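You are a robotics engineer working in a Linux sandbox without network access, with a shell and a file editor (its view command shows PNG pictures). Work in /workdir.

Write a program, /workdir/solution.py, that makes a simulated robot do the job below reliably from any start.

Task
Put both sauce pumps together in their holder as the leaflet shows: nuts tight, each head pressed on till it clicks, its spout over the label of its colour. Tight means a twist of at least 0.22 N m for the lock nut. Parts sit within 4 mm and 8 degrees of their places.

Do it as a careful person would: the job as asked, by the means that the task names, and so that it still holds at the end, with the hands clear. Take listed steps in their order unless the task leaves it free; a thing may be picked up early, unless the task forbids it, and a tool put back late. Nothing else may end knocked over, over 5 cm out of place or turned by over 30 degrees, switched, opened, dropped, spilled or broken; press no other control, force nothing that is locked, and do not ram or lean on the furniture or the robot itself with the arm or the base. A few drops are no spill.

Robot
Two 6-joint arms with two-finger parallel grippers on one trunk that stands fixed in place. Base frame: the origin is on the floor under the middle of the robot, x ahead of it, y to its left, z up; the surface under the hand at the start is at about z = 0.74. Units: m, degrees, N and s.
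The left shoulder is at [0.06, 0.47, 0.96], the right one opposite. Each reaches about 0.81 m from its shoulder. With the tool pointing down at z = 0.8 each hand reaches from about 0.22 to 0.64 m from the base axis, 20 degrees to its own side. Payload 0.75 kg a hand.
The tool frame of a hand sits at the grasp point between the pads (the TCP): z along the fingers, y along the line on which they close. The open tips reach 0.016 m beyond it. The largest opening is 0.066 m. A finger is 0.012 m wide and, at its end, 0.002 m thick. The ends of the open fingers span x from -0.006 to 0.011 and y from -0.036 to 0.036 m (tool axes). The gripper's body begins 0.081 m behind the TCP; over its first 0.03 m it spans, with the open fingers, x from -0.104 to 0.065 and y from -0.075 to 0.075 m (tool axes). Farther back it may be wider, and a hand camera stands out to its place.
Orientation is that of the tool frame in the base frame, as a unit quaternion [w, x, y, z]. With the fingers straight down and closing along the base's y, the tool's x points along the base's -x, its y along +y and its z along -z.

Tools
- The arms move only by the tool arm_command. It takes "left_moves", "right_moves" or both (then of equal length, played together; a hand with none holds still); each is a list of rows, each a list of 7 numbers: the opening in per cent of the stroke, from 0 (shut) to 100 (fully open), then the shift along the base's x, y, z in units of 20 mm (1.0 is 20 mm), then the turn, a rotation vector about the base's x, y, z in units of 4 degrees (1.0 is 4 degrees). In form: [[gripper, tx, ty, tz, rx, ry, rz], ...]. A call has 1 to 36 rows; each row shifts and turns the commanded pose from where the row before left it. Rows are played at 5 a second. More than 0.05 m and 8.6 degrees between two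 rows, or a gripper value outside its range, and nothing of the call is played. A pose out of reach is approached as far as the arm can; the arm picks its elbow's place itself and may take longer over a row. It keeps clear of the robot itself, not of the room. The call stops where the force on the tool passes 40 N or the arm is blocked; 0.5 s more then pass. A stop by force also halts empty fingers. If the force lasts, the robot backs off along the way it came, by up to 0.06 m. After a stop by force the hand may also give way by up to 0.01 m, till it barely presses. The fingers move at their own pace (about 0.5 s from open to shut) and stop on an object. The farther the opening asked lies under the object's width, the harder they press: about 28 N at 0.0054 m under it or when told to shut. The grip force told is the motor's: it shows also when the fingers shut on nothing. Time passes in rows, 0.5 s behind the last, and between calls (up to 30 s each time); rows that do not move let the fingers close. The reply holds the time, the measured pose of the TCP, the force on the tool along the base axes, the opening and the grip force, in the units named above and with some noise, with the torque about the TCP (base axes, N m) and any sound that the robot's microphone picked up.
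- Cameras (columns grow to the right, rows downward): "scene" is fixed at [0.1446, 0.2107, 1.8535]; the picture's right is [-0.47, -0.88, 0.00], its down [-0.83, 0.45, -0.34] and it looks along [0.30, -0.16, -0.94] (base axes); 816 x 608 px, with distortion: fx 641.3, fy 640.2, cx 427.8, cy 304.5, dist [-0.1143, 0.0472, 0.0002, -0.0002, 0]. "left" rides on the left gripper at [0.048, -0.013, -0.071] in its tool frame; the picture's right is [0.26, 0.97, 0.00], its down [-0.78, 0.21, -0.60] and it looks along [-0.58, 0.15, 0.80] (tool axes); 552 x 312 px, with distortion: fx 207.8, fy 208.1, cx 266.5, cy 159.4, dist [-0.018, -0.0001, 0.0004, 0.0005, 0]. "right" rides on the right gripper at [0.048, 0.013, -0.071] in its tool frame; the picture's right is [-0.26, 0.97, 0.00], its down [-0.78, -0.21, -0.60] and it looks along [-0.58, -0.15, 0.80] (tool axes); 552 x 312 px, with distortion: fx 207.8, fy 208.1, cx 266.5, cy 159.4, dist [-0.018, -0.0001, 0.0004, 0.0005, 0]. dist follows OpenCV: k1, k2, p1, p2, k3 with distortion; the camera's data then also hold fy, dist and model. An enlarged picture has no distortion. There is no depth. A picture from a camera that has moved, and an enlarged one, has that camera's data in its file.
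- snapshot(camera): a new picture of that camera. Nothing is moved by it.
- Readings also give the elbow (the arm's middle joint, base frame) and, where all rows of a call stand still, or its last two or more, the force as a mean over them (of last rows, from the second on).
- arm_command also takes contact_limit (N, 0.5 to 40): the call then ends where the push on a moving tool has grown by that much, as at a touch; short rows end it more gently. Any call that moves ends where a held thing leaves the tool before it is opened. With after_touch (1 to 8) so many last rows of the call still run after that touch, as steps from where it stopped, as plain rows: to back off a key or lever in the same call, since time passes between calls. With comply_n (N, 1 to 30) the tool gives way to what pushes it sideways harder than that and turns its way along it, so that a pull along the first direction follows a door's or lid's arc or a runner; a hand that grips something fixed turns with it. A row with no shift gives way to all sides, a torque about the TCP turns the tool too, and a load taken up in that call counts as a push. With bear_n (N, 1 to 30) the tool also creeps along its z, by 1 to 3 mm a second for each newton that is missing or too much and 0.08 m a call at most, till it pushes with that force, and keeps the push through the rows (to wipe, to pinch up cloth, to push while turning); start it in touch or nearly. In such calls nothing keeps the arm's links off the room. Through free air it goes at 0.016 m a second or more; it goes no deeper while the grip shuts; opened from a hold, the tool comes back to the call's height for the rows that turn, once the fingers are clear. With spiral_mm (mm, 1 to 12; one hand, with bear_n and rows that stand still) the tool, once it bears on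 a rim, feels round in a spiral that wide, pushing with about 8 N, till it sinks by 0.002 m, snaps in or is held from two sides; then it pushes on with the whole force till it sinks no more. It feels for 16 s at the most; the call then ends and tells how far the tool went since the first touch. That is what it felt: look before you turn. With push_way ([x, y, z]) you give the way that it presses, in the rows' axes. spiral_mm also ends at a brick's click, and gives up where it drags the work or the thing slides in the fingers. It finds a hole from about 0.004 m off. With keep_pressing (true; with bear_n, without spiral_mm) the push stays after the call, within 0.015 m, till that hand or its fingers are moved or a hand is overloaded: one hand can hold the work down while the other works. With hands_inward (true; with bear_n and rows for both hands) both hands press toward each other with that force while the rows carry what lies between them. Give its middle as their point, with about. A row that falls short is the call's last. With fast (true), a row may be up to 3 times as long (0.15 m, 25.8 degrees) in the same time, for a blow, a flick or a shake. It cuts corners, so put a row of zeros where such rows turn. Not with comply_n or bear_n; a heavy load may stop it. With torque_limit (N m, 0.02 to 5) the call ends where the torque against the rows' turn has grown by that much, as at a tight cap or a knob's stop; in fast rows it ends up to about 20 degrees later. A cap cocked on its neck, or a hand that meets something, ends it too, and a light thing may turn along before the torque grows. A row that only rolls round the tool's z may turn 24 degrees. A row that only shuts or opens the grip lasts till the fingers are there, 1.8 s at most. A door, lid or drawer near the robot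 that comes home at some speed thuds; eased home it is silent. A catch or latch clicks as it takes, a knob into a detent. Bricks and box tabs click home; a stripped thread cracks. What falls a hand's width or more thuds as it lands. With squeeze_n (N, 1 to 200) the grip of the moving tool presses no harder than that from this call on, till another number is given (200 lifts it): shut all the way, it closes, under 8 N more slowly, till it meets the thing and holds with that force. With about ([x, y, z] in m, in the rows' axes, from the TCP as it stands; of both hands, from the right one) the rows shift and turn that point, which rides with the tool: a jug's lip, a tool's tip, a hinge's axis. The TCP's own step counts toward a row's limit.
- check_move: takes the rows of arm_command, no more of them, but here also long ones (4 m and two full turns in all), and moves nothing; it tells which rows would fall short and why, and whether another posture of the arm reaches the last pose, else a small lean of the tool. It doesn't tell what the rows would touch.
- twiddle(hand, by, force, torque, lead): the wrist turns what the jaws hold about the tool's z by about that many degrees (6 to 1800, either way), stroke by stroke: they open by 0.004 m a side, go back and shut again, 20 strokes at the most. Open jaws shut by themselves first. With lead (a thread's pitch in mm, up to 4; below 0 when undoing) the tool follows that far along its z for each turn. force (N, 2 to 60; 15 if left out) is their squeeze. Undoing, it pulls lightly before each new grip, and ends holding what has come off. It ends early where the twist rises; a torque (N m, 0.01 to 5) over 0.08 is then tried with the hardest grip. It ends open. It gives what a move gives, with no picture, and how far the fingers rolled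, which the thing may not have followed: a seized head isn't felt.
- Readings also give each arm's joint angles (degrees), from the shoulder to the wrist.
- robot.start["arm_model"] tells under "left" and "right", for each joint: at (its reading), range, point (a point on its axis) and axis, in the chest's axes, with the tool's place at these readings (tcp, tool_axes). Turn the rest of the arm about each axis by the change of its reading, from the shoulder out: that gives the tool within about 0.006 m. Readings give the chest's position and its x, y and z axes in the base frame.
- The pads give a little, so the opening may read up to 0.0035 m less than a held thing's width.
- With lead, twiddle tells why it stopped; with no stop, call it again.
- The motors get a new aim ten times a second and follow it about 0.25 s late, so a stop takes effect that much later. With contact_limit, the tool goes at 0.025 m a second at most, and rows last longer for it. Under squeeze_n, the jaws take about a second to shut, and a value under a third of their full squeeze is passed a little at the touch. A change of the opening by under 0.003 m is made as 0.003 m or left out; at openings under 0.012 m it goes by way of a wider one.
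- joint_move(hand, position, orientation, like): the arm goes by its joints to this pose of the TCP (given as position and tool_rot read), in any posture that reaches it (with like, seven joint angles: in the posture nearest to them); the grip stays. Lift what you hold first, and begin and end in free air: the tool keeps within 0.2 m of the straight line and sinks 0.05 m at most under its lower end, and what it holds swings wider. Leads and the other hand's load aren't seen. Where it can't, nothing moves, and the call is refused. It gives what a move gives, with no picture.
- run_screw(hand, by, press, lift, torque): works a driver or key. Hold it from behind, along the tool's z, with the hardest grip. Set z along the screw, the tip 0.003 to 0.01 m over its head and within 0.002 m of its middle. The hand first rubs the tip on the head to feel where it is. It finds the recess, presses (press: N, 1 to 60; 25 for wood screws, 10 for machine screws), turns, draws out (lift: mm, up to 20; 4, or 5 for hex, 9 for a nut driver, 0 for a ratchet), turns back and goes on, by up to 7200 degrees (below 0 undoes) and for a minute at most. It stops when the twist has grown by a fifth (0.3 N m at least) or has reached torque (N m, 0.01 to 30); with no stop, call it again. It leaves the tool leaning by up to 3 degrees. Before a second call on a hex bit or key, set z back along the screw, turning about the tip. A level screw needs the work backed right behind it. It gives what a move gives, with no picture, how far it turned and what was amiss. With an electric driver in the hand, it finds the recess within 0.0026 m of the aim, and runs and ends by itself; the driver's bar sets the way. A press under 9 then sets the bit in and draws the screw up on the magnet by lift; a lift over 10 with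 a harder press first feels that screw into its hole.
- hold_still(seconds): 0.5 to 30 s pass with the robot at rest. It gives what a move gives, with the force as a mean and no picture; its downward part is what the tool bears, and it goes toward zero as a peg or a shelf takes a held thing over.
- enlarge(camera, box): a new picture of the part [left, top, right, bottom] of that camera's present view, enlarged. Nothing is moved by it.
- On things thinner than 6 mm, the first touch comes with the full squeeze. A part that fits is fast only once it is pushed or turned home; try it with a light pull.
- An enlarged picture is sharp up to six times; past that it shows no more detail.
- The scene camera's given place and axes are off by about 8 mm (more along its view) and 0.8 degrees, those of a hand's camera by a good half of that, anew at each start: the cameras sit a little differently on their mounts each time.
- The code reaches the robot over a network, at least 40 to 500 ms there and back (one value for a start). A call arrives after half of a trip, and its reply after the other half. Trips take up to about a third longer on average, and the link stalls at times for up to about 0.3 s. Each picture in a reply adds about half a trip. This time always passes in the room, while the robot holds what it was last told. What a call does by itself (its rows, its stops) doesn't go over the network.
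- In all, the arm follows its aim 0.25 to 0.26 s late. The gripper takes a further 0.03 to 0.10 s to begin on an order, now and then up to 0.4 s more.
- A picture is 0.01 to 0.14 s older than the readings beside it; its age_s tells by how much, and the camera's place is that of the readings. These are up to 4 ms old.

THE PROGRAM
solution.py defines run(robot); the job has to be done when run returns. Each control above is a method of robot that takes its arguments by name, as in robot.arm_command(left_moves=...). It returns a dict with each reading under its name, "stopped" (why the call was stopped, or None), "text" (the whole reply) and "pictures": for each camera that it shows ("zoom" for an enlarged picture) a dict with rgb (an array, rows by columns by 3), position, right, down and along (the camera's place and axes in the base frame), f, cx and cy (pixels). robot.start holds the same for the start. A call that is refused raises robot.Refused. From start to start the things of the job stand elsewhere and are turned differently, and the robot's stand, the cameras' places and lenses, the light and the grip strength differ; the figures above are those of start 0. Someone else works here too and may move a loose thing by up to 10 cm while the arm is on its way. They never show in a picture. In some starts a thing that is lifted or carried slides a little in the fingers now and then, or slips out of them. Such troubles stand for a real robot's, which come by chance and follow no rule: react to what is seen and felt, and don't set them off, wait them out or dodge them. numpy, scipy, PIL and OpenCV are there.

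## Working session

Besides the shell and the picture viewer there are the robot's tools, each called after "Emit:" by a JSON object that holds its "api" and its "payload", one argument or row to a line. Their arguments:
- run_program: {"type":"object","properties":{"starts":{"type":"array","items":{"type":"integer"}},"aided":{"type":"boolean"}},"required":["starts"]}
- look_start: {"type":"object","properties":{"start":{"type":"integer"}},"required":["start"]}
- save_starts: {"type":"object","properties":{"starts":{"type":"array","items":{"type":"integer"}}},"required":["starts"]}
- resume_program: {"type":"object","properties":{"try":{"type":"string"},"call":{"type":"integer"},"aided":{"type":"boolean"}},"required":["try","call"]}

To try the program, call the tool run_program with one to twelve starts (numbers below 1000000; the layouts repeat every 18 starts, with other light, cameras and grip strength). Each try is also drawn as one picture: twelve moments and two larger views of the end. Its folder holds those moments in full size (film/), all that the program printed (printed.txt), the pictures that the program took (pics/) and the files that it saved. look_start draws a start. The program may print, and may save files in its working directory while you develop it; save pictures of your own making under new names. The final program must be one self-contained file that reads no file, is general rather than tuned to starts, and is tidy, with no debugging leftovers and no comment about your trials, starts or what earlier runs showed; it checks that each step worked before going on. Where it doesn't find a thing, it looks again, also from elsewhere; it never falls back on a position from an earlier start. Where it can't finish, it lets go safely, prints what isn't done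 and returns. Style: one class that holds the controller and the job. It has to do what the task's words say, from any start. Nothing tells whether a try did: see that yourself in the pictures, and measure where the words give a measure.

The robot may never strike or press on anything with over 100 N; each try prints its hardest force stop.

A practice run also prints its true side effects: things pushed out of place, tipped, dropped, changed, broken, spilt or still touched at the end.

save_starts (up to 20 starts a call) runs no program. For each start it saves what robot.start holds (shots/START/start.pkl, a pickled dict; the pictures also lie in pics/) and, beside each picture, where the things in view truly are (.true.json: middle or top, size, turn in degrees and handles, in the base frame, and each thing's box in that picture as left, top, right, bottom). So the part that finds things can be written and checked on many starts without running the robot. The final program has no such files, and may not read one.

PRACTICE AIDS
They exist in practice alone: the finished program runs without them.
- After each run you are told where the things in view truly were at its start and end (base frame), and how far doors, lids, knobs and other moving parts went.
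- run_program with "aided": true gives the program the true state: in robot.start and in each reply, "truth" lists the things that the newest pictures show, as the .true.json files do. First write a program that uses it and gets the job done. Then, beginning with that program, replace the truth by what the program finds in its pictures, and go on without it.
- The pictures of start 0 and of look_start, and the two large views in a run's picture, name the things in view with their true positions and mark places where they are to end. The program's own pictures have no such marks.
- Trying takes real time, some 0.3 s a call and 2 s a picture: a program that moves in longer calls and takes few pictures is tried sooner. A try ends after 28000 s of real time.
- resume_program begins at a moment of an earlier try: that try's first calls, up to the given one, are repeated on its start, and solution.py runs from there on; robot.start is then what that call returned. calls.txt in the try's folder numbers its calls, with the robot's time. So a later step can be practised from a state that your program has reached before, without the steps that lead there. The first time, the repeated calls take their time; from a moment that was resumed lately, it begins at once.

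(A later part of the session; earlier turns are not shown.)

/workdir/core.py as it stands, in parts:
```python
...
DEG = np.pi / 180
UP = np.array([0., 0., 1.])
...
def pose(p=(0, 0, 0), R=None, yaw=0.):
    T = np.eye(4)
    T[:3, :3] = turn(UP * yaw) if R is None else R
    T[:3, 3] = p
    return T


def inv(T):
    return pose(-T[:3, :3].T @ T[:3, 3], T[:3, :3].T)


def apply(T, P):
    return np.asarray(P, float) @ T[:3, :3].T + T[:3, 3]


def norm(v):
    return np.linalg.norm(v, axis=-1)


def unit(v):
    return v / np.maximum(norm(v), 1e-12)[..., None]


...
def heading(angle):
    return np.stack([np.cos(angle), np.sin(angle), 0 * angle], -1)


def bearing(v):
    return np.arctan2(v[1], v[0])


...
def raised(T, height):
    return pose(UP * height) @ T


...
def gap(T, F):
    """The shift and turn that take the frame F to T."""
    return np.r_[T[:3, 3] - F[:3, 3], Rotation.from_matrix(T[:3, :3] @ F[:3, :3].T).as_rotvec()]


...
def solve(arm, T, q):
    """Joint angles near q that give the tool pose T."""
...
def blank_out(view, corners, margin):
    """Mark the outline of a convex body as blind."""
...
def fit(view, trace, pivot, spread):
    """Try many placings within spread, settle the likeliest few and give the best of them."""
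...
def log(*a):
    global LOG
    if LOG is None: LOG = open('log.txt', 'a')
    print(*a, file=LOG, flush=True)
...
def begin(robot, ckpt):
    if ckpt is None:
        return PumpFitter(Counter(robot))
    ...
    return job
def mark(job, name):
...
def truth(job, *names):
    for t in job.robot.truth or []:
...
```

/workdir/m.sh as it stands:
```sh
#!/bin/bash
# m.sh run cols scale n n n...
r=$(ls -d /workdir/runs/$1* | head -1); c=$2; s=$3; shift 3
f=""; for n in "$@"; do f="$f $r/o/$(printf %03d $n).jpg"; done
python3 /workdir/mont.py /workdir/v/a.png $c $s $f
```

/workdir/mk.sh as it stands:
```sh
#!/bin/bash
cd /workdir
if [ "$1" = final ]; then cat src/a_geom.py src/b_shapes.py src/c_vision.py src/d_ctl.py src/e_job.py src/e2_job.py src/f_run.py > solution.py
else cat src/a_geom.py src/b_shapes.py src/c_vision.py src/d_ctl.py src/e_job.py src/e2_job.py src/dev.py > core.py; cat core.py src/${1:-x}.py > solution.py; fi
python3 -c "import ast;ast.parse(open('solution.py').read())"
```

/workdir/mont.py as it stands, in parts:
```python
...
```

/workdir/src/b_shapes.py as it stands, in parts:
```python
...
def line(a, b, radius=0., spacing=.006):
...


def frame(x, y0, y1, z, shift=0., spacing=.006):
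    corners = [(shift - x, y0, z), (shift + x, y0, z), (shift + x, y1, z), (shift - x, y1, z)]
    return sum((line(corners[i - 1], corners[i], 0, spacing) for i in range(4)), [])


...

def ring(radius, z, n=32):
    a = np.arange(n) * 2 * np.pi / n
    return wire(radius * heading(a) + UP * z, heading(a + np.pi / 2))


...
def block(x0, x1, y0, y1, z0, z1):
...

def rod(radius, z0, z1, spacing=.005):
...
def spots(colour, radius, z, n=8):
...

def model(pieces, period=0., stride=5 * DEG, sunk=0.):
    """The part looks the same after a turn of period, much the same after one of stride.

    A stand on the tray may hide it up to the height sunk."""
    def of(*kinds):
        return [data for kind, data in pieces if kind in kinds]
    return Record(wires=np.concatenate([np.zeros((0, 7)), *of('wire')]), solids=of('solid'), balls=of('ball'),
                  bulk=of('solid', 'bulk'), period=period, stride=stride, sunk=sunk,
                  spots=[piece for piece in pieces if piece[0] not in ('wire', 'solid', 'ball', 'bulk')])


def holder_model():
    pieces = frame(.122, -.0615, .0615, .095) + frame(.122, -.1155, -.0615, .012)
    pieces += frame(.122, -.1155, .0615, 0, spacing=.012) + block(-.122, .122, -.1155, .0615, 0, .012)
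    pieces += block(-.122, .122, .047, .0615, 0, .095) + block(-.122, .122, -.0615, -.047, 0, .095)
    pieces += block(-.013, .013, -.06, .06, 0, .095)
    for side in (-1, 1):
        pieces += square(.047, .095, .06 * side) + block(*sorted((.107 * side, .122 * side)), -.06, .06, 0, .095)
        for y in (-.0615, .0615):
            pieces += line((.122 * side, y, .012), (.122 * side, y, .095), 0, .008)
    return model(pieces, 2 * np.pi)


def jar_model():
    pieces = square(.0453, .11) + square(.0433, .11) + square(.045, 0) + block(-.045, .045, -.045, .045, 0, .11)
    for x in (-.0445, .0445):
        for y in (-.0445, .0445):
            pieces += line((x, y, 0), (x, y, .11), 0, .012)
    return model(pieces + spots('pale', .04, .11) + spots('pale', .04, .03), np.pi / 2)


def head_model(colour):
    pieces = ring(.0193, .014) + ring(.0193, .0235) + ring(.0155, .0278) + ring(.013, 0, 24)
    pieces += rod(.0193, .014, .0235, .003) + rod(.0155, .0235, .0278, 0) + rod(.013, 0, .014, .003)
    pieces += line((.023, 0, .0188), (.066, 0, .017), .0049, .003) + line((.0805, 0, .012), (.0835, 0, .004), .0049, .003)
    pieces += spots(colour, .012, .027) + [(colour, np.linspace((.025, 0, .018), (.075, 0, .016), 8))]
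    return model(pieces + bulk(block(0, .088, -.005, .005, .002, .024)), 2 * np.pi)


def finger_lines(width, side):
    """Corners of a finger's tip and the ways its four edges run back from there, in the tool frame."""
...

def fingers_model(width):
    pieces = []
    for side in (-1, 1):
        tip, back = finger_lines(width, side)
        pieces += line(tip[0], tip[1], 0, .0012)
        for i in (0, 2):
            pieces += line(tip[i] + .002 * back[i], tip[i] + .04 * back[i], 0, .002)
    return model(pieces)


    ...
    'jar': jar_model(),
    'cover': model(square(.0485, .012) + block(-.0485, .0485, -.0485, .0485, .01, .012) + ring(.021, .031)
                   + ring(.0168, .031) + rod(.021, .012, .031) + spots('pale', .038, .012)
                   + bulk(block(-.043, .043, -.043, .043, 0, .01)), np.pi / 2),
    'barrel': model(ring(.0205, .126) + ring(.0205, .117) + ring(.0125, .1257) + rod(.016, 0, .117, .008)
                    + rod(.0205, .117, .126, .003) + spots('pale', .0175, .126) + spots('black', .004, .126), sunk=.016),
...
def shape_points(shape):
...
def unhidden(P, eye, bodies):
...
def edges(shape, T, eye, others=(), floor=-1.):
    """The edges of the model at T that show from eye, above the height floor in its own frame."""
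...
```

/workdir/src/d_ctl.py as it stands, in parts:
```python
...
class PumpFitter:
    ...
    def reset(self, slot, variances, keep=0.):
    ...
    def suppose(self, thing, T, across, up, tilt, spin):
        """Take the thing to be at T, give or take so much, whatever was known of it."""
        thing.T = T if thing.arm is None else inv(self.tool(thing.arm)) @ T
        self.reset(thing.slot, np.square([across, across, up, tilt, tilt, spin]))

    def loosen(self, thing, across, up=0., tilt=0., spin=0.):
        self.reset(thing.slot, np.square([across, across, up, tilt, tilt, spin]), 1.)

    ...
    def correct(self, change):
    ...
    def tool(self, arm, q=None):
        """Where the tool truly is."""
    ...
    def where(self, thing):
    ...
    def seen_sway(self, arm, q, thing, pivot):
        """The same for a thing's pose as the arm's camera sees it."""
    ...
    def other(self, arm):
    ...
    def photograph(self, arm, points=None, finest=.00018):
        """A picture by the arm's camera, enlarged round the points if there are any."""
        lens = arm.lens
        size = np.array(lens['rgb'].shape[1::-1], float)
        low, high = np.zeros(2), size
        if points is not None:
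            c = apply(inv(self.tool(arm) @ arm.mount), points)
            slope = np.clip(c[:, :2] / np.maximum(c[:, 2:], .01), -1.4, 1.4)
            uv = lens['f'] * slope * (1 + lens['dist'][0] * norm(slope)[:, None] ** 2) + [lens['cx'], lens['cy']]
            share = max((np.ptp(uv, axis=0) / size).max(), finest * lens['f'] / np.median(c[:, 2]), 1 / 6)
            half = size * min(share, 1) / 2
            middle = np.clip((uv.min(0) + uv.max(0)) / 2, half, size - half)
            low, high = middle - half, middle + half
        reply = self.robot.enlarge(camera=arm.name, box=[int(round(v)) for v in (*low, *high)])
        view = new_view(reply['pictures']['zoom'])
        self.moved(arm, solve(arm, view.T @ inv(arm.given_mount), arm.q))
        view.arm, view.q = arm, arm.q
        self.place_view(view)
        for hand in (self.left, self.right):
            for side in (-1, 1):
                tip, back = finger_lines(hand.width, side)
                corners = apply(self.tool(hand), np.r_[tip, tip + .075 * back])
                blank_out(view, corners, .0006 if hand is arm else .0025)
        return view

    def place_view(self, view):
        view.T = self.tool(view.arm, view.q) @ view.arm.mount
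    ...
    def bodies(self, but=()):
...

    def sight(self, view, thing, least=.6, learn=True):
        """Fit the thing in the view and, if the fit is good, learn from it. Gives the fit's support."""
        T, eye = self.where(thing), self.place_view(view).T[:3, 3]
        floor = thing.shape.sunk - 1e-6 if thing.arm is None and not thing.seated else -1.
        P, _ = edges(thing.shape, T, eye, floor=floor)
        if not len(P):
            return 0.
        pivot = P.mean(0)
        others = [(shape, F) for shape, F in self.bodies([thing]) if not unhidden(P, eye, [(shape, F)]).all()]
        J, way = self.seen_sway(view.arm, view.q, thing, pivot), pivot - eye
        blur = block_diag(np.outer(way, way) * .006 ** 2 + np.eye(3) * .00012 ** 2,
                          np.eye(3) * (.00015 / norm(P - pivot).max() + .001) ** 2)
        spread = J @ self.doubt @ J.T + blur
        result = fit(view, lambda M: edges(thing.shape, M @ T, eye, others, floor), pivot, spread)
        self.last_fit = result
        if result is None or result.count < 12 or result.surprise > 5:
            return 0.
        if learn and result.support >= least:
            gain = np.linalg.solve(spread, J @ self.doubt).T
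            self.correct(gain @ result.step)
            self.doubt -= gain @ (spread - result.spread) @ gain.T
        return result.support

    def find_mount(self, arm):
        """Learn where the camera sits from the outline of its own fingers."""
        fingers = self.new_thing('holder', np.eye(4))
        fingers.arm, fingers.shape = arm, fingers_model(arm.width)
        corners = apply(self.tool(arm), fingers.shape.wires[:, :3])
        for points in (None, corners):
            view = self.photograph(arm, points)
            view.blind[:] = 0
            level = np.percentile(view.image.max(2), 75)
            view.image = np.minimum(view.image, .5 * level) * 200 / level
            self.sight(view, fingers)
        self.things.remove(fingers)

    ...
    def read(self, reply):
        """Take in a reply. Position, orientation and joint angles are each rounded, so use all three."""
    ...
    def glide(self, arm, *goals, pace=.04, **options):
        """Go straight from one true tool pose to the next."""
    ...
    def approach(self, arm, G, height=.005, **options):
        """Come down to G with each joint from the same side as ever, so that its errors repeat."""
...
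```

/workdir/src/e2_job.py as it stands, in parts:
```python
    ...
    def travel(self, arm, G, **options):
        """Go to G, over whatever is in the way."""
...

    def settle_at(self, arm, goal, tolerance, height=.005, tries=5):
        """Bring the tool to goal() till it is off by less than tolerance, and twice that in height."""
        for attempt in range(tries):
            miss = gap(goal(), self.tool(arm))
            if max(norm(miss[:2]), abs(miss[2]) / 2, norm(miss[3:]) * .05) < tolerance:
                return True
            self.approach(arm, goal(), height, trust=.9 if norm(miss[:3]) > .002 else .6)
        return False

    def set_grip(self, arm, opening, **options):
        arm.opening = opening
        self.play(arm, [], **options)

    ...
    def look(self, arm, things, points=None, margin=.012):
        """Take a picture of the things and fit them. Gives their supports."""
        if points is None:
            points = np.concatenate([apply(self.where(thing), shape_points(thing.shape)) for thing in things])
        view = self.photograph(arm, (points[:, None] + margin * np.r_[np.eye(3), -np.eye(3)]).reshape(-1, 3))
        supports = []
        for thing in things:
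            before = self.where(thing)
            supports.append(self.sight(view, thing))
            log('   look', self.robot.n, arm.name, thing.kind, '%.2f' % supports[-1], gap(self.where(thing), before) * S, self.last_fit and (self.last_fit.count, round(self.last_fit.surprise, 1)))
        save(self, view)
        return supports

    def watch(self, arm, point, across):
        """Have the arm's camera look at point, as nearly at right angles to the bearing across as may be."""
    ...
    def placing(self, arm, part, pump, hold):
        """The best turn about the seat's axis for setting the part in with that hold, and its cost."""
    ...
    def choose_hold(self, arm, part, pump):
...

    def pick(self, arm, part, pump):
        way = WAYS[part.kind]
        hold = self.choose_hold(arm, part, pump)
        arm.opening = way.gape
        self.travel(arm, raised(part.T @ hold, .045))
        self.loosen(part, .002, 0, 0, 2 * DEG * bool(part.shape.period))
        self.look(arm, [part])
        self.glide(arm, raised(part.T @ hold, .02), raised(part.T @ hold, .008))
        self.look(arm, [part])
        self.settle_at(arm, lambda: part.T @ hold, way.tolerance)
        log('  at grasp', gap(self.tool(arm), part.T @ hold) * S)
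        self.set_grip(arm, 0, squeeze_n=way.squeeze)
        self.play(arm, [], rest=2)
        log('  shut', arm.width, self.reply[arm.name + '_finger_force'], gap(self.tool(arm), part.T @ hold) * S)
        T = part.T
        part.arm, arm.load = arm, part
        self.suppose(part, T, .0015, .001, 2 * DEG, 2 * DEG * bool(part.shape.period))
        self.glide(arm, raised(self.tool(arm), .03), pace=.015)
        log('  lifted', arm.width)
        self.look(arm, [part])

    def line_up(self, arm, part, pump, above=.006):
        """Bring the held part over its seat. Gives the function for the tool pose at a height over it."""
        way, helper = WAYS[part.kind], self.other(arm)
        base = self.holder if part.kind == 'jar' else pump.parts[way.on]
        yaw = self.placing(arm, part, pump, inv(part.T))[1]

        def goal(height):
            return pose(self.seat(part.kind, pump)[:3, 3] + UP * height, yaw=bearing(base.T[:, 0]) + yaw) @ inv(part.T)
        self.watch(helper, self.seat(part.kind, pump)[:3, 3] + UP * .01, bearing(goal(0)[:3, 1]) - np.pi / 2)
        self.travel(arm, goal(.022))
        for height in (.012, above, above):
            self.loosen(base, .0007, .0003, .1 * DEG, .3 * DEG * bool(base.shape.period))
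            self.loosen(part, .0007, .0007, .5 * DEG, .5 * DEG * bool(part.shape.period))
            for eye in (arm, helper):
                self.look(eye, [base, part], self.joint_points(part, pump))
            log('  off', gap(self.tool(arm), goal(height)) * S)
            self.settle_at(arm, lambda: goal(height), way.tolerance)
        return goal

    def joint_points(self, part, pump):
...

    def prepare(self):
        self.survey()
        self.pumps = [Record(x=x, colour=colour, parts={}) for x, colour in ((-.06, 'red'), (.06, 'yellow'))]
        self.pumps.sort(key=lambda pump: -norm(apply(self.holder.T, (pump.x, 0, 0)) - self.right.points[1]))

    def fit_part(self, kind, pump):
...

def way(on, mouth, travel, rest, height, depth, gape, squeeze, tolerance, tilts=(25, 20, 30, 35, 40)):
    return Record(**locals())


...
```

View /workdir/v/a.png

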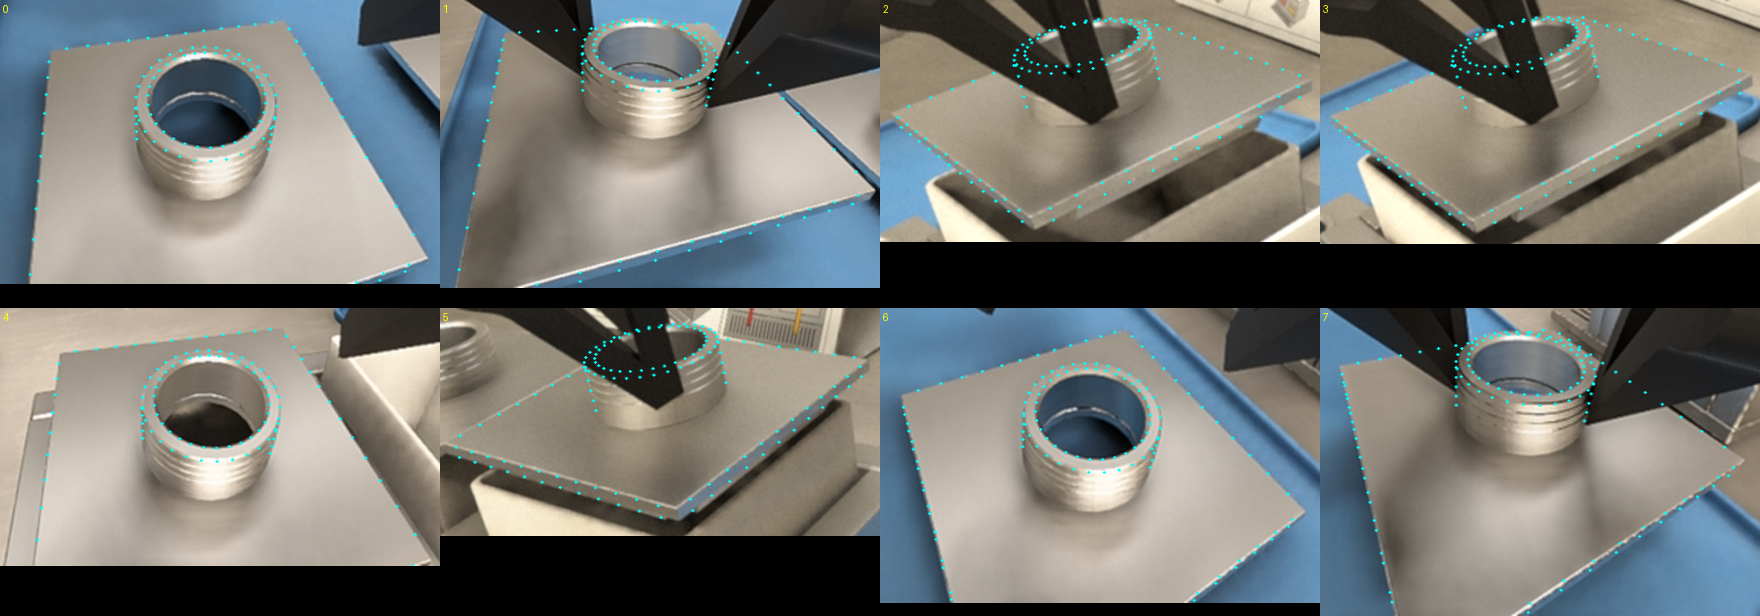

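View /workdir/v/b.png

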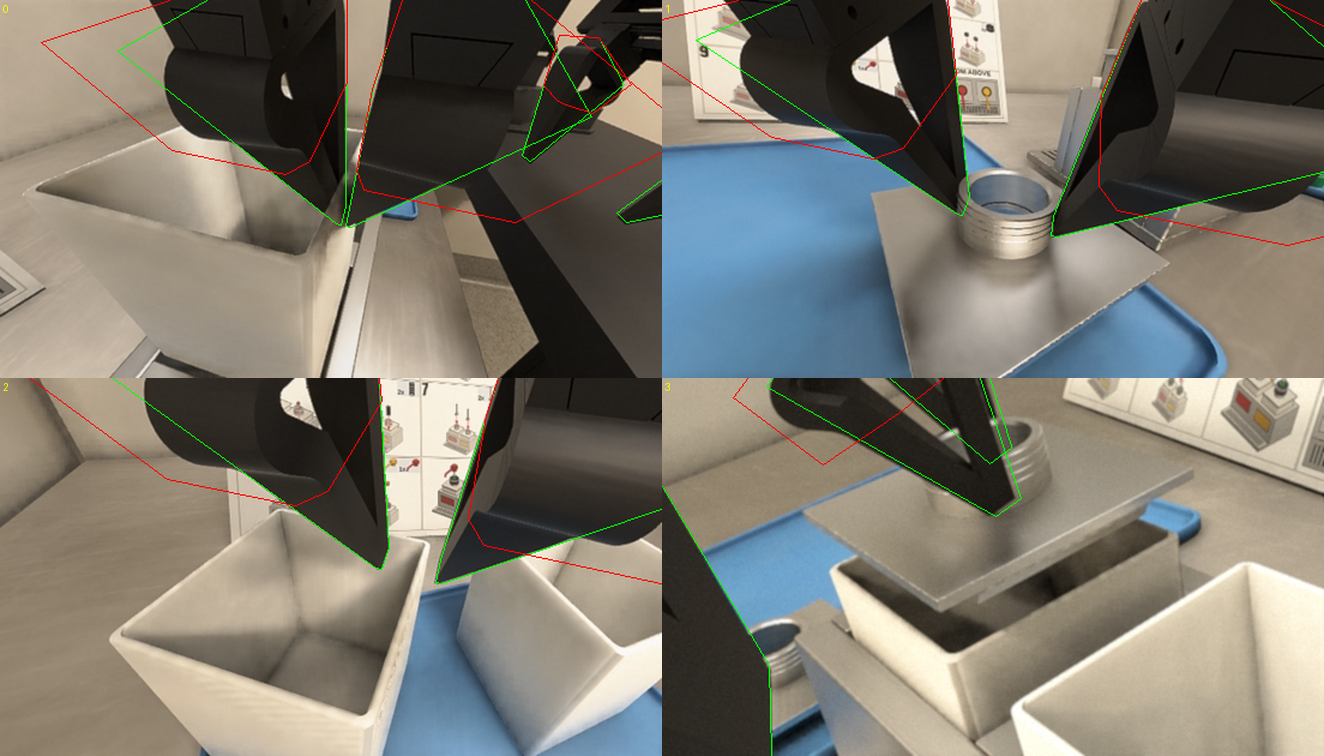

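```bash
cd /workdir && python3 - <<'E'
s=open('src/b_shapes.py').read()
i=s.index("def jar_model"); j=s.index("def head_model")
s=s[:i]+'''def jar_model():
    pieces = square(.0453, .11, trim=.005) + square(.0428, .11, trim=.004) + square(.0435, 0, trim=.005)
    for corner in heading(np.arange(1, 8, 2) * np.pi / 4) * 2 ** .5:
        pieces += line(.0405 * corner + UP * .003, .0423 * corner + UP * .108, .003, .01)
    sides = np.c_[heading(np.arange(8) * np.pi / 4)[:, :2], [-.0164, -.0232] * 4, [.0435, .0603] * 4]
    pieces += [('solid', np.r_[sides, [[0, 0, 1, .11], [0, 0, -1, 0]]])]
    return model(pieces + spots('pale', .04, .11) + spots('pale', .04, .03), np.pi / 2, rough=.0003)


def cover_model():
    pieces = square(.0485, .012) + square(.0485, .0086) + block(-.0485, .0485, -.0485, .0485, .0086, .012)
    pieces += ring(.021, .03) + ring(.0176, .0307) + rod(.021, .012, .0303, .004) + block(-.041, .041, -.041, .041, 0, .01)
    return model(pieces + spots('pale', .038, .012), np.pi / 2, rough=.0002)


'''+s[j:]
i=s.index("    'cover': model("); j=s.index("    'barrel': model(")
s=s[:i]+"    'cover': cover_model(),\n"+s[j:]
i=s.index("def frame(x"); j=s.index("def ring(")
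s=s[:i]+'''def frame(x, y0, y1, z, shift=0., spacing=.006, trim=0.):
    corners = np.array([(shift - x, y0, z), (shift + x, y0, z), (shift + x, y1, z), (shift - x, y1, z)])
    sides = zip(corners, np.roll(corners, 1, 0))
    return sum((line(a + trim * unit(b - a), b - trim * unit(b - a), 0, spacing) for a, b in sides), [])


def square(half, z, shift=0., trim=0.):
    return frame(half, -half, half, z, shift, trim=trim)


'''+s[j:]
s=s.replace("stride=5 * DEG, sunk=0.):","stride=5 * DEG, sunk=0., rough=.00015):").replace("stride=stride, sunk=sunk,","stride=stride, sunk=sunk, rough=rough,")
s=s.replace('''A stand on the tray may hide it up to the height sunk."""''','''A stand on the tray may hide it up to the height sunk. Its edges are true to about rough."""''')
s=s.replace("    return model(pieces, 2 * np.pi)\n","    return model(pieces, 2 * np.pi, rough=.0003)\n")
s=s.replace("def fingers_model(width):",'''def finger_hulls(width):
    """Corners of the convex pieces that make up the fingers."""
    hulls = []
    for side in (-1, 1):
        tip, back = finger_lines(width, side)
        knuckle = [(x, side * (width / 2 + y), z) for x, z in ((.0195, -.034), (.021, -.058)) for y in (.008, .036)]
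        hulls += [np.r_[tip, tip + .075 * back], np.r_[knuckle, tip + .045 * back, tip + .075 * back]]
    return hulls


def fingers_model(width):''')
open('src/b_shapes.py','w').write(s)

s=open('src/d_ctl.py').read()
i=s.index("            for side in (-1, 1):\n                tip, back"); j=s.index("        return view\n\n    def place_view")
s=s[:i]+'''            for corners in finger_hulls(hand.width):
                blank_out(view, apply(self.tool(hand), corners), .0006 if hand is arm else .002)
'''+s[j:]
i=s.index("    def sight(self"); j=s.index("    def find_mount")
s=s[:i]+'''    def measure(self, view, thing):
        """Fit the thing in the view, within what is known of both."""
        T, eye = self.where(thing), self.place_view(view).T[:3, 3]
        floor = thing.shape.sunk - 1e-6 if thing.arm is None and not thing.seated else -1.
        P, _ = edges(thing.shape, T, eye, floor=floor)
        if not len(P):
            return None
        pivot, size, rough = P.mean(0), norm(P - P.mean(0)).max() + .001, thing.shape.rough
        others = [(shape, F) for shape, F in self.bodies([thing]) if not unhidden(P, eye, [(shape, F)]).all()]
        J, way = self.seen_sway(view.arm, view.q, thing, pivot), pivot - eye
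        blur = block_diag(np.outer(way, way) * (.004 + .7 * rough / size) ** 2 + np.eye(3) * rough ** 2,
                          np.eye(3) * (rough / size + .001) ** 2)
        before = J @ self.doubt @ J.T + blur
        result = fit(view, lambda M: edges(thing.shape, M @ T, eye, others, floor), pivot, before)
        if result is None or result.count < 12 or result.surprise > 5:
            return None
        result.J, result.before, result.merit = J, before, result.support - .006 * result.surprise ** 2
        return result

    def sight(self, view, thing, slack=None, least=.6):
        """Fit the thing in the view and learn from a good fit. Gives the share of its edges that show.

        Where the fit is doubtful, try also whether the thing has moved by as much as slack."""
        result = self.measure(view, thing)
        if slack is not None and (result is None or result.merit < .88):
            known = self.doubt.copy()
            self.loosen(thing, *slack)
            moved = self.measure(view, thing)
            if moved and moved.count >= 25 and moved.merit > (max(result.merit + .05, least) if result else least):
                log('      moved', thing.kind, result and (round(result.support, 2), round(result.surprise, 1)))
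                result = moved
            else:
                self.doubt = known
        self.last_fit = result
        if result is None:
            return 0.
        if result.support >= least:
            gain = np.linalg.solve(result.before, result.J @ self.doubt).T
            self.correct(gain @ result.step)
            self.doubt -= gain @ (result.before - result.spread) @ gain.T
        return result.support

'''+s[j:]
s=s.replace('''        self.reset(thing.slot, np.square([across, across, up, tilt, tilt, spin]))''','''        self.loosen(thing, across, up, tilt, spin, 0.)''')
s=s.replace('''    def loosen(self, thing, across, up=0., tilt=0., spin=0.):
        self.reset(thing.slot, np.square([across, across, up, tilt, tilt, spin]), 1.)''','''    def loosen(self, thing, across, up=0., tilt=0., spin=0., keep=1.):
        self.reset(thing.slot, np.square([across, across, up, tilt, tilt, spin * bool(thing.shape.period)]), keep)''')
open('src/d_ctl.py','w').write(s)

s=open('src/e2_job.py').read()
s=s.replace("supports.append(self.sight(view, thing))","supports.append(self.sight(view, thing, SLIDE if thing.arm else NUDGE))")
s=s.replace("(self.last_fit.count, round(self.last_fit.surprise, 1))","'n%d s%.1f' % (self.last_fit.count, self.last_fit.surprise)")
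i=s.index("    def pick(self"); j=s.index("    def prepare")
s=s[:i]+'''    def pick(self, arm, part, pump):
        way = WAYS[part.kind]
        hold = self.choose_hold(arm, part, pump)
        arm.opening = way.gape
        self.travel(arm, raised(part.T @ hold, .04))
        self.loosen(part, .002, 0, 0, 2 * DEG)
        self.look(arm, [part])
        self.glide(arm, raised(part.T @ hold, .02), raised(part.T @ hold, .008))
        self.look(arm, [part])
        self.settle_at(arm, lambda: part.T @ hold, way.grasp)
        log('  at grasp', gap(self.tool(arm), part.T @ hold) * S)
        self.set_grip(arm, 0, rest=3, squeeze_n=way.squeeze)
        log('  shut', arm.width, self.reply[arm.name + '_finger_force'], gap(self.tool(arm), part.T @ hold) * S)
        T = part.T
        part.arm, arm.load = arm, part
        self.suppose(part, T, .0015, .001, 2 * DEG, 2 * DEG)
        self.glide(arm, raised(self.tool(arm), .03), pace=.015)
        log('  lifted', arm.width)
        self.look(arm, [part])

    def joint_points(self, part, pump):
        """Points that a picture of the part over its seat has to hold."""
        radius = .06 if part.kind in ('jar', 'cover') else .022
        rim = apply(self.seat(part.kind, pump), spots('', radius, -.025)[0][1])
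        return np.r_[apply(self.where(part), shape_points(part.shape)), rim]

    def base_of(self, kind, pump):
        return self.holder if kind == 'jar' else pump.parts[WAYS[kind].on]

    def bring(self, arm, part, pump):
        """Carry the held part over its seat. Gives the tool pose as a function of its height over it."""
        yaw = self.placing(arm, part, pump, inv(part.T))[1]

        def goal(height):
            seat = self.seat(part.kind, pump)
            return pose(seat[:3, 3] + UP * height, yaw=bearing(seat[:, 0]) + yaw) @ inv(part.T)
        self.watch(self.other(arm), self.seat(part.kind, pump)[:3, 3] + UP * .01, bearing(goal(0)[:3, 1]) - np.pi / 2)
        self.travel(arm, goal(.022))
        return goal

    def line_up(self, arm, part, pump, goal, above=.005):
        way, helper, base = WAYS[part.kind], self.other(arm), self.base_of(part.kind, pump)
        self.loosen(base, .0007, .0001, .05 * DEG, .3 * DEG)
        for attempt in range(4):
            self.loosen(part, .0005, .0007, .5 * DEG, .5 * DEG)
            known = goal(0)
            self.look(arm, [part, base], self.joint_points(part, pump))
            self.look(helper, [base, part], self.joint_points(part, pump))
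            change = gap(goal(0) @ part.T, known @ part.T)
            log('  off', gap(self.tool(arm) @ part.T, goal(above) @ part.T) * S, 'change', change * S)
            self.settle_at(arm, lambda: goal(above), way.fit, tip=part.T)
            if attempt and norm(change[:2]) < 1.5 * way.fit:
                break

    def let_go(self, arm, part, pump, T):
        self.set_grip(arm, WAYS[part.kind].gape, rest=3)
        part.arm, arm.load, part.seated = None, None, True
        self.suppose(part, T, .0015, .002, .5 * DEG, 1.5 * DEG)
        pump.parts[part.kind] = part

    def set_in(self, arm, part, pump):
        way, helper, base = WAYS[part.kind], self.other(arm), self.base_of(part.kind, pump)
        goal = self.bring(arm, part, pump)
        for attempt in range(3):
            self.line_up(arm, part, pump, goal)
            log('  lined', gap(self.tool(arm) @ part.T, goal(.005) @ part.T) * S)
            if not way.travel:
                break
            self.approach(arm, goal(-.009), .013, trust=0)
            log('  entered', gap(self.tool(arm) @ part.T, goal(0) @ part.T) * S, self.reply[arm.name + '_force'])
            self.loosen(part, .0007, .001, 1 * DEG, .5 * DEG)
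            self.look(helper, [part], self.joint_points(part, pump))
            depth = gap(self.where(part), self.seat(part.kind, pump))
            log('  depth', depth * S)
            if depth[2] < -.0035:
                break
            self.glide(arm, goal(.012))
        if way.travel:
            self.glide(arm, goal(-way.travel), pace=.015, trust=0)
            log('  down', gap(self.tool(arm) @ part.T, goal(-way.travel) @ part.T) * S, self.reply[arm.name + '_force'])
            self.look(helper, [part], self.joint_points(part, pump))
        self.let_go(arm, part, pump, raised(goal(0) @ part.T, -way.rest))
        log('  text', self.reply['text'][-200:])
        self.glide(arm, raised(self.tool(arm), .04))
        for eye in (helper, arm):
            self.look(eye, [base, part], self.joint_points(part, pump))
        log('  seated', gap(part.T, self.seat(part.kind, pump)) * S)

'''+s[j:]
s=s.replace('''    def settle_at(self, arm, goal, tolerance, height=.005, tries=5):
        """Bring the tool to goal() till it is off by less than tolerance, and twice that in height."""
        for attempt in range(tries):
            miss = gap(goal(), self.tool(arm))
            if max(norm(miss[:2]), abs(miss[2]) / 2, norm(miss[3:]) * .05) < tolerance:''','''    def settle_at(self, arm, goal, tolerance, height=.005, tries=5, tip=np.eye(4)):
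        """Bring the tool to goal() till its point tip is off by less than tolerance, or twice that in height."""
        for attempt in range(tries):
            miss = gap(goal() @ tip, self.tool(arm) @ tip)
            if max(norm(miss[:2]), abs(miss[2]) / 2, norm(miss[3:]) * .05) < tolerance:''')
s=s.replace("    def set_grip(self, arm, opening, **options):","    def set_grip(self, arm, opening, **options):")
i=s.index("def way(on")
s=s[:i]+'''def way(on, mouth, travel, rest, height, depth, gape, squeeze, grasp, fit, tilts=(25, 20, 30, 35, 40)):
    return Record(**locals())


SLIDE = (.003, .005, 4 * DEG, 3 * DEG)
NUDGE = (.003, .002, 1 * DEG, 3 * DEG)
WAYS = {
    'jar': way('holder', .095, .083, .083, .102, .004, .02, 200, .0015, .0012, (20, 10, 30, 40)),
    'cover': way('jar', .11, .011, .009, .023, .01, .06, 200, .001, .0007),
    'barrel': way('cover', .031, .11, .117, .1215, .008, .056, 200, .001, .0005),
    'ball': way('barrel', .126, 0, .11, .008, .0145, .03, 10, .0006, .0012, (0,)),
    'spring': way('barrel', .126, .036, .1, .05, .008, .04, 8, .001, .0008),
    'plunger': way('barrel', .126, .04, .045, .085, .006, .026, 200, .001, .0007),
}
'''
open('src/e2_job.py','w').write(s)
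E
cat > src/x.py <<'E'
def run(robot):
    job = begin(robot, '018_start0/jar1.pkl')
    try:
        for p in job.parts['jar']:
            job.suppose(p, pose((*p.T[:2, 3], .752), yaw=bearing(p.T[:, 0])), .001, .0003, .2 * DEG, 1 * DEG)
        for kind in ('cover', 'barrel'):
            for i, pump in enumerate(job.pumps):
                job.fit_part(kind, pump); truth(job, kind); mark(job, kind + str(i))
    except Exception:
        log(traceback.format_exc())
E
./mk.sh; sed -n '100,106p' runs/018_start0/calls.txt | cut -c1-150
```

```text
100 247.1 s arm_command
101 248.3 s arm_command
102 250.8 s arm_command
103 251.1 s enlarge
104 251.6 s enlarge
105 258.6 s arm_command
106 258.9 s enlarge
```

Emit:
{"api": "resume_program", "payload": {
  "try": "runs/018_start0",
  "call": 104,
  "aided": true
}}

```text
start 0: the program ran to its end; ended at 593 s after 141 calls; force stops 0; side effects: none; picture: runs/019_start0/film.png
truly, at the start (base frame, m): sauce pump holder middle [0.422, 0.013, 0.787], turned 85.0 degrees; square sauce jar middle [0.562, 0.402, 0.8], turned 143.0 degrees; jar cover middle [0.388, 0.397, 0.76], turned -92.0 degrees; pump barrel middle [0.535, -0.191, 0.808], turned -90.0 degrees; pump plunger middle [0.535, -0.326, 0.795], turned -90.0 degrees; return spring middle [0.46, -0.191, 0.775], turned -90.0 degrees; valve ball middle [0.39, -0.191, 0.753], turned -90.0 degrees; portion collar middle [0.315, -0.191, 0.752], turned -90.0 degrees; square sauce jar middle [0.533, 0.255, 0.8], turned -92.0 degrees; jar cover middle [0.368, 0.261, 0.76], turned 179.0 degrees; pump barrel middle [0.535, -0.256, 0.808], turned -90.0 degrees; pump plunger middle [0.572, -0.416, 0.795], turned -75.0 degrees; return spring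 middle [0.46, -0.256, 0.775], turned -90.0 degrees; valve ball middle [0.39, -0.256, 0.753], turned -90.0 degrees; portion collar middle [0.315, -0.256, 0.752], turned -90.0 degrees; lock nut middle [0.45, -0.313, 0.757], turned -90.0 degrees
truly, at the end (base frame, m): sauce pump holder middle [0.422, 0.013, 0.787], turned 85.0 degrees; square sauce jar middle [0.402, 0.074, 0.807], turned 85.0 degrees; jar cover middle [0.403, 0.073, 0.868], turned -95.0 degrees; pump barrel middle [0.39, -0.046, 0.831], turned -65.0 degrees; pump plunger middle [0.535, -0.326, 0.795], turned -90.0 degrees; return spring middle [0.46, -0.191, 0.775], turned -90.0 degrees; valve ball middle [0.39, -0.191, 0.753], turned -90.0 degrees; portion collar middle [0.315, -0.191, 0.752], turned -90.0 degrees; square sauce jar middle [0.39, -0.044, 0.807], turned 175.0 degrees; jar cover middle [0.391, -0.045, 0.868], turned 175.0 degrees; pump barrel middle [0.402, 0.073, 0.831], turned -67.0 degrees; pump plunger middle [0.572, -0.416, 0.795], turned -75.0 degrees; return spring middle [0.46, -0.256, 0.775], turned -90.0 degrees; valve ball middle [0.39, -0.256, 0.753], turned -90.0 degrees; portion collar middle [0.315, -0.256, 0.752], turned -90.0 degrees; lock nut middle [0.45, -0.313, 0.757], turned -90.0 degrees
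```

```bash
cd /workdir; cat runs/019*/log.txt | cut -c1-150
```

```text
  hold cost 0.2 tilt 25
   look 106 left cover 0.93 [ 1.46 -1.01 -0.1  -0.08  0.06 -0.35] n124 s1.8
   look 108 left cover 0.92 [ 0.06  0.1  -0.07 -0.08 -0.01 -0.03] n130 s1.5
  at grasp [-0.95  0.14  0.57 -0.01  0.05  0.41]
  shut 0.0414 28.4 [-0.03  0.04  1.06 -0.08 -0.1   0.58]
  lifted 0.0414
   look 113 left cover 0.92 [ 1.19 -0.61  0.7  -0.53 -0.24  0.19] n107 s1.2
   look 116 left cover 0.90 [ 0.03 -0.03 -0.01 -0.03 -0.06 -0.05] n107 s0.2
   look 116 left jar 0.82 [ 0.86 -1.5   0.09  0.07  0.12  0.47] n29 s2.5
   look 117 right jar 0.70 [-0.7   1.21  0.12 -0.12 -0.04 -0.02] n67 s3.1
      moved cover (np.float64(0.9), np.float64(3.8))
   look 117 right cover 0.90 [ 0.56 -3.49  1.14  0.25 -0.23  0.13] n112 s1.3
  off [-1.34  2.33  7.16  1.45  0.23 -0.07] change [-0.26  3.06 -1.15 -0.22  0.31  0.35]
   look 123 left cover 0.91 [ 0.15  2.2  -1.67 -0.22 -0.11 -0.  ] n107 s2.6
   look 123 left jar 0.90 [-0.02 -0.21  0.04 -0.    0.01  0.07] n16 s1.9
      moved jar (np.float64(0.61), np.float64(4.6))
   look 124 right jar 0.62 [ 2.7   2.15  0.04 -0.14 -0.15 -0.77] n49 s1.3
      moved cover (np.float64(0.9), np.float64(3.4))
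   look 124 right cover 0.90 [-0.15 -2.69  1.92  0.18  0.17  0.14] n115 s1.1
  off [-2.08 -2.49 -0.57 -0.25  0.16  0.83] change [ 2.43  2.19 -0.25  0.09 -0.06 -0.85]
   look 126 left cover 0.90 [ 0.17  2.31 -1.77 -0.16  0.03 -0.25] n107 s2.9
   look 126 left jar 0.96 [-1.52 -2.13  1.86  0.15  0.03 -0.07] n27 s2.2
      moved jar (np.float64(0.52), np.float64(3.9))
   look 127 right jar 0.66 [-1.82  2.67  0.78  2.11  0.56  1.76] n61 s2.4
   look 127 right cover 0.88 [ 0.26 -0.32  0.21  0.1  -0.02  0.12] n114 s2.4
  off [ 3.32  5.48 -3.68 -0.11 -0.04 -1.94] change [-2.53 -6.06  3.85  0.1  -0.05  1.9 ]
   look 129 left cover 0.90 [-0.31  0.13 -0.07 -0.12  0.01 -0.07] n107 s0.9
   look 129 left jar 0.94 [-0.5  -1.27  0.85 -0.07  0.29  0.14] n17 s3.2
   look 130 right jar 0.50 [0. 0. 0. 0. 0. 0.] n61 s1.0
      moved cover (np.float64(0.83), np.float64(2.7))
   look 130 right cover 0.85 [-0.13 -2.03  1.36  0.07  0.14  0.19] n116 s0.8
  off [-0.68 -0.47 -0.11  0.02  0.06 -0.4 ] change [ 0.4   0.71 -0.44  0.07 -0.14  0.01]
  lined [ 0.34 -0.48  0.05 -0.14  0.18  0.56]
  entered [ 0.42  0.3  -6.74 -0.18 -0.13 -0.01] [-1.5, 2.6, -1.2]
   look 133 right cover 0.92 [-0.19 -0.13 -0.1  -0.08  0.11 -0.01] n115 s0.3
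  depth [ 0.23  0.17 -6.84 -2.15 -0.97  0.  ]
  down [ 1.72 -0.87  3.54 -0.39 -0.26 -0.21] [-1.1, 1.3, -2.1]
   look 135 right cover 0.91 [ 0.02  0.14 -0.1   0.01 -0.03 -0.03] n114 s0.5
  text elbow: [0.0991, -0.416, 1.2579]
left joints allow a turn about the tool's z of: [200.0, -150.0]
chest position: [0.0001, 0.0001, 0.9598]
chest axes: [[1.0, 0.0, 0.0], [0.0, 1.0, 0.0], [0.0, 0.0, 1.0]]
   look 138 right jar 0.00 [0. 0. 0. 0. 0. 0.] None
   look 138 right cover 0.89 [ 1.15 -0.53 -1.5  -0.06 -0.08 -0.22] n161 s1.3
   look 139 left jar 0.00 [0. 0. 0. 0. 0. 0.] None
   look 139 left cover 0.96 [ 0.79  1.6  -1.1  -0.04 -0.05  0.02] n117 s2.4
  seated [  2.56   1.32 -11.78  -2.    -1.1   -0.19]
   truth jar cover [0.403, 0.073, 0.868] -94.0 0 [0.853, 0.884]
   truth jar cover [0.368, 0.261, 0.76] 179.0 0 [0.745, 0.776]
== mark cover0 call 139 t 328 23:22:41
  hold cost 0.1 tilt 25
   look 142 left cover 0.96 [ 0.85 -0.91 -0.12 -0.03  0.02  0.03] n141 s1.4
   look 144 left cover 0.89 [ 0.05 -0.   -0.02 -0.03  0.03 -0.12] n146 s0.8
  at grasp [ 0.39 -0.52  0.87 -0.1   0.26  0.43]
  shut 0.0402 28.2 [ 0.96 -1.81  1.54 -0.26  0.03  0.29]
  lifted 0.0402
   look 149 left cover 0.81 [ 1.21 -1.3   0.37 -0.88  0.15 -0.02] n115 s1.3
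      moved cover (np.float64(0.66), np.float64(3.8))
   look 152 left cover 0.90 [-0.55 -0.14 -5.41 -0.71 -1.29  0.48] n122 s1.2
   look 152 left jar 0.99 [-0.39 -0.42  0.03  0.01  0.04 -0.06] n13 s1.0
   look 153 right jar 0.56 [0. 0. 0. 0. 0. 0.] n57 s2.3
   look 153 right cover 0.90 [-0.18  0.13  0.44  0.11 -0.15 -0.09] n110 s1.1
  off [ 1.02  2.97 -1.2   0.54 -1.35  0.3 ] change [ 0.2  -0.33  5.36  0.64  1.39 -0.58]
   look 156 left cover 0.89 [ 0.02 -0.06 -0.07 -0.05  0.08  0.02] n122 s0.3
   look 156 left jar 0.95 [ 0.07 -0.28  0.02  0.01  0.01 -0.21] n14 s1.3
      moved jar (np.float64(0.74), np.float64(3.7))
   look 157 right jar 0.74 [-0.67  2.47  2.51 -0.04  0.32  0.48] n57 s1.7
   look 157 right cover 0.89 [ 0.09 -0.27 -0.05  0.07 -0.02 -0.01] n112 s1.0
  off [ 1.28 -2.28 -5.31  0.1   0.29 -0.57] change [-0.19  2.62  2.64  0.02 -0.07  0.28]
   look 160 left cover 0.90 [-0.05  0.03  0.01 -0.04 -0.    0.04] n122 s0.2
   look 160 left jar 0.00 [0. 0. 0. 0. 0. 0.] None
   look 161 right jar 0.58 [0. 0. 0. 0. 0. 0.] n59 s2.0
   look 161 right cover 0.82 [-0.01 -0.12 -0.04  0.11  0.01  0.03] n113 s0.7
  off [ 0.39  0.51 -0.35  0.03  0.1   0.05] change [ 0.07  0.04 -0.01 -0.05 -0.   -0.07]
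  lined [ 0.39  0.51 -0.35  0.03  0.1   0.05]
  entered [ 0.42  1.09 -8.12  0.07 -0.19 -0.04] [-1.5, 2.6, -1.8]
   look 163 right cover 0.97 [-0.21  0.09 -0.26  0.09  0.14  0.06] n111 s0.5
  depth [ 0.19  1.18 -8.38  0.41 -0.42 90.03]
  down [ 0.25  0.55  2.14 -0.07 -0.2  -0.08] [-2.5, 1.7, -0.9]
   look 165 right cover 0.97 [-0.09  0.04 -0.01  0.05  0.06 -0.01] n111 s0.6
  text elbow: [0.0433, -0.501, 1.2639]
left joints allow a turn about the tool's z of: [180.0, -160.0]
chest position: [0.0001, 0.0001, 0.9598]
chest axes: [[1.0, 0.0, 0.0], [0.0, 1.0, 0.0], [0.0, 0.0, 1.0]]
   look 168 right jar 0.00 [0. 0. 0. 0. 0. 0.] None
   look 168 right cover 0.89 [ 0.06  0.39 -0.12  0.05 -0.17 -0.11] n157 s0.6
   look 169 left jar 0.00 [0. 0. 0. 0. 0. 0.] None
   look 169 left cover 0.95 [ 0.31  0.37 -0.24 -0.03 -0.02 -0.09] n132 s0.9
  seated [ 0.45  0.89 -9.33  0.22 -0.42 89.82]
   truth jar cover [0.403, 0.073, 0.868] -94.0 0 [0.853, 0.884]
   truth jar cover [0.39, -0.043, 0.868] 175.0 0 [0.853, 0.884]
== mark cover1 call 169 t 395 23:24:12
  hold cost 0.8 tilt 40
   look 172 right barrel 0.78 [-0.13  1.44  0.08  0.    0.02  0.  ] n87 s1.1
      moved barrel (np.float64(0.74), np.float64(2.4))
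   look 174 right barrel 0.78 [-2.02 -0.29 -0.45 -0.33  1.29  0.  ] n99 s1.6
  at grasp [ 0.49 -0.39  0.18  0.01  0.2  -0.01]
  shut 0.0402 27.4 [ 1.37 -1.64  0.59 -0.12  0.21 -0.48]
  lifted 0.0402
   look 180 right barrel 0.85 [-0.69 -1.37  0.49  0.21  0.97  0.01] n75 s1.3
   look 183 right barrel 0.82 [-0.14 -0.35  0.1  -0.17  0.14 -0.  ] n77 s0.6
   look 183 right cover 0.00 [0. 0. 0. 0. 0. 0.] None
   look 184 left cover 0.86 [ 0.14 -0.14  0.05 -0.06 -0.05 -0.02] n127 s0.9
      moved barrel (np.float64(0.87), np.float64(3.9))
   look 184 left barrel 0.88 [ 2.9   2.51 -2.2   1.57 -0.32 -0.  ] n56 s1.3
  off [ 5.22  3.86 10.34  0.92 -0.22  0.19] change [-2.38 -2.17  2.06 -1.37  0.15 -0.02]
   look 190 right barrel 0.84 [-0.89 -0.63  0.96 -1.09 -0.14 -0.01] n77 s2.5
   look 190 right cover 0.00 [0. 0. 0. 0. 0. 0.] None
   look 191 left cover 0.83 [-0.02 -0.07 -0.04 -0.06 -0.03  0.04] n106 s1.0
   look 191 left barrel 0.90 [ 0.31  0.32  0.08  0.33 -0.27  0.01] n55 s1.9
  off [-0.41  1.09  3.43 -0.58 -0.45  0.17] change [ 1.05  0.46 -1.84  0.97  0.27  0.06]
   look 197 right barrel 0.81 [-0.27 -0.39 -0.02 -0.27  0.18 -0.  ] n77 s1.2
   look 197 right cover 0.00 [0. 0. 0. 0. 0. 0.] None
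   look 198 left cover 0.85 [-0.02 -0.01 -0.02 -0.06 -0.01  0.01] n105 s0.9
   look 198 left barrel 0.90 [ 0.33  0.32  0.06  0.2  -0.18  0.  ] n58 s1.3
  off [ 1.79  1.19  2.02  0.33 -0.36 -0.14] change [ 0.19  0.36 -0.03  0.18 -0.1   0.03]
  lined [-0.78  0.05 -0.99 -0.05  0.   -0.06]
  entered [ 0.13 -0.03 -8.68  0.18 -0.05  0.12] [-0.7, -0.2, -1.0]
   look 205 left barrel 0.86 [ 0.31 -0.31  0.05 -0.12 -0.07 -0.  ] n52 s0.5
  depth [ 0.47 -0.37 -8.62  0.36  0.14 30.12]
  down [-1.73  0.23  6.97  0.75 -0.2   0.3 ] [-0.8, 0.3, -1.1]
   look 207 left barrel 0.78 [-0.18 -1.09  0.63  0.09 -0.07 -0.01] n19 s2.0
  text elbow: [0.1801, -0.282, 1.169]
right joints allow a turn about the tool's z of: [170.0, -180.0]
chest position: [0.0001, 0.0001, 0.9598]
chest axes: [[1.0, 0.0, 0.0], [0.0, 1.0, 0.0], [0.0, 0.0, 1.0]]
   look 210 left cover 0.95 [ 0.04 -0.01  0.08  0.03  0.09 -0.41] n102 s2.9
   look 210 left barrel 0.85 [-0.72  0.18 -0.01  0.08  0.3   0.  ] n86 s1.0
      moved cover (np.float64(0.88), np.float64(3.3))
   look 211 right cover 0.88 [-0.95 -0.11  1.65  0.06 -0.41 -0.78] n41 s1.1
      moved barrel (np.float64(0.75), np.float64(4.2))
   look 211 right barrel 0.83 [ 1.05  0.85  2.04  1.25 -1.31 -0.01] n69 s2.1
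  seated [   1.32    1.39 -116.48    1.2    -0.79   31.2 ]
   truth pump barrel [0.535, -0.191, 0.808] -90.0 0 [0.745, 0.871]
   truth pump barrel [0.402, 0.073, 0.831] -67.0 0 [0.768, 0.894]
== mark barrel0 call 211 t 507 23:26:42
  hold cost 0.0 tilt 25
   look 213 right barrel 0.82 [-0.48  0.05  0.05  0.01  0.02  0.  ] n90 s0.6
   look 215 right barrel 0.81 [ 0.03  0.08 -0.02 -0.    0.01  0.  ] n105 s0.6
  at grasp [ 0.31  0.16  1.62  0.18 -0.21 -0.16]
  shut 0.0402 27.9 [ 0.52  0.07  1.81  0.18 -0.22 -0.13]
  lifted 0.0402
   look 221 right barrel 0.78 [-0.77 -0.07  0.12  0.04  0.45 -0.  ] n87 s0.6
   look 224 right barrel 0.74 [ 0.3   0.33  0.16  0.22 -0.21 -0.  ] n87 s0.8
   look 224 right cover 0.00 [0. 0. 0. 0. 0. 0.] None
   look 225 left cover 0.86 [ 0.   -0.1  -0.21 -0.11 -0.01  0.03] n128 s0.9
   look 225 left barrel 0.87 [ 0.89  0.65  0.21 -0.13  0.02 -0.01] n54 s1.7
  off [ 4.93  2.59 19.75  0.39 -0.46  0.07] change [-0.71 -0.65 -0.37 -0.14  0.18  0.  ]
   look 231 right barrel 0.75 [ 0.05  0.23  0.12  0.17 -0.09 -0.  ] n88 s0.6
   look 231 right cover 0.97 [ 0.09 -0.02  0.    0.01  0.03 -0.02] n18 s0.5
   look 232 left cover 0.83 [ 0.07 -0.06 -0.09 -0.06 -0.03 -0.01] n105 s0.8
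   look 232 left barrel 0.94 [ 0.05  0.   -0.19 -0.07  0.09 -0.  ] n50 s0.7
  off [ 0.88  1.    0.74  0.3  -0.23 -0.  ] change [ 0.08 -0.35 -0.1  -0.14  0.06 -0.04]
  lined [-1.46  0.2   0.23  0.    0.07  0.02]
  entered [ 0.4   0.22 -8.12  0.14 -0.06 -0.04] [-1.2, -0.5, -2.5]
   look 239 left barrel 0.87 [ 0.03 -0.02 -0.11 -0.26 -0.4  -0.  ] n48 s0.5
  depth [ 0.42  0.21 -8.23 -0.23 -0.15 29.96]
  down [ 0.44 -2.51  2.59  0.14 -0.39 -0.07] [-1.3, -1.6, -1.8]
   look 241 left barrel 0.85 [ 0.21 -0.27  0.43  0.22  0.13 -0.  ] n19 s1.0
  text _elbow: [0.17, -0.3359, 1.212]
right joints allow a turn about the tool's z of: [180.0, -170.0]
chest position: [0.0001, 0.0001, 0.9598]
chest axes: [[1.0, 0.0, 0.0], [0.0, 1.0, 0.0], [0.0, 0.0, 1.0]]
      moved cover (np.float64(0.93), np.float64(4.9))
   look 244 left cover 0.94 [-0.11 -2.28  0.35  0.18  0.24  0.04] n97 s0.9
   look 244 left barrel 0.83 [-1.   -0.98  0.3   0.54  0.26  0.  ] n86 s1.7
      moved cover (np.float64(0.9), np.float64(2.2))
   look 245 right cover 0.93 [ 0.29 -0.63  0.27  0.55  0.56  0.63] n58 s0.9
   look 245 right barrel 0.72 [-0.01 -0.94 -0.08 -0.21  0.19  0.  ] n78 s2.4
  seated [  -1.76    0.21 -116.98   -0.17   -0.26   29.31]
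   truth pump barrel [0.39, -0.046, 0.831] -65.0 0 [0.768, 0.894]
   truth pump barrel [0.402, 0.073, 0.831] -67.0 0 [0.768, 0.894]
== mark barrel1 call 245 t 591 23:28:31
```

```bash
cd /workdir && ./m.sh 019 2 0.9 117 124 161 174 183 191
```

```text
(no output)
```

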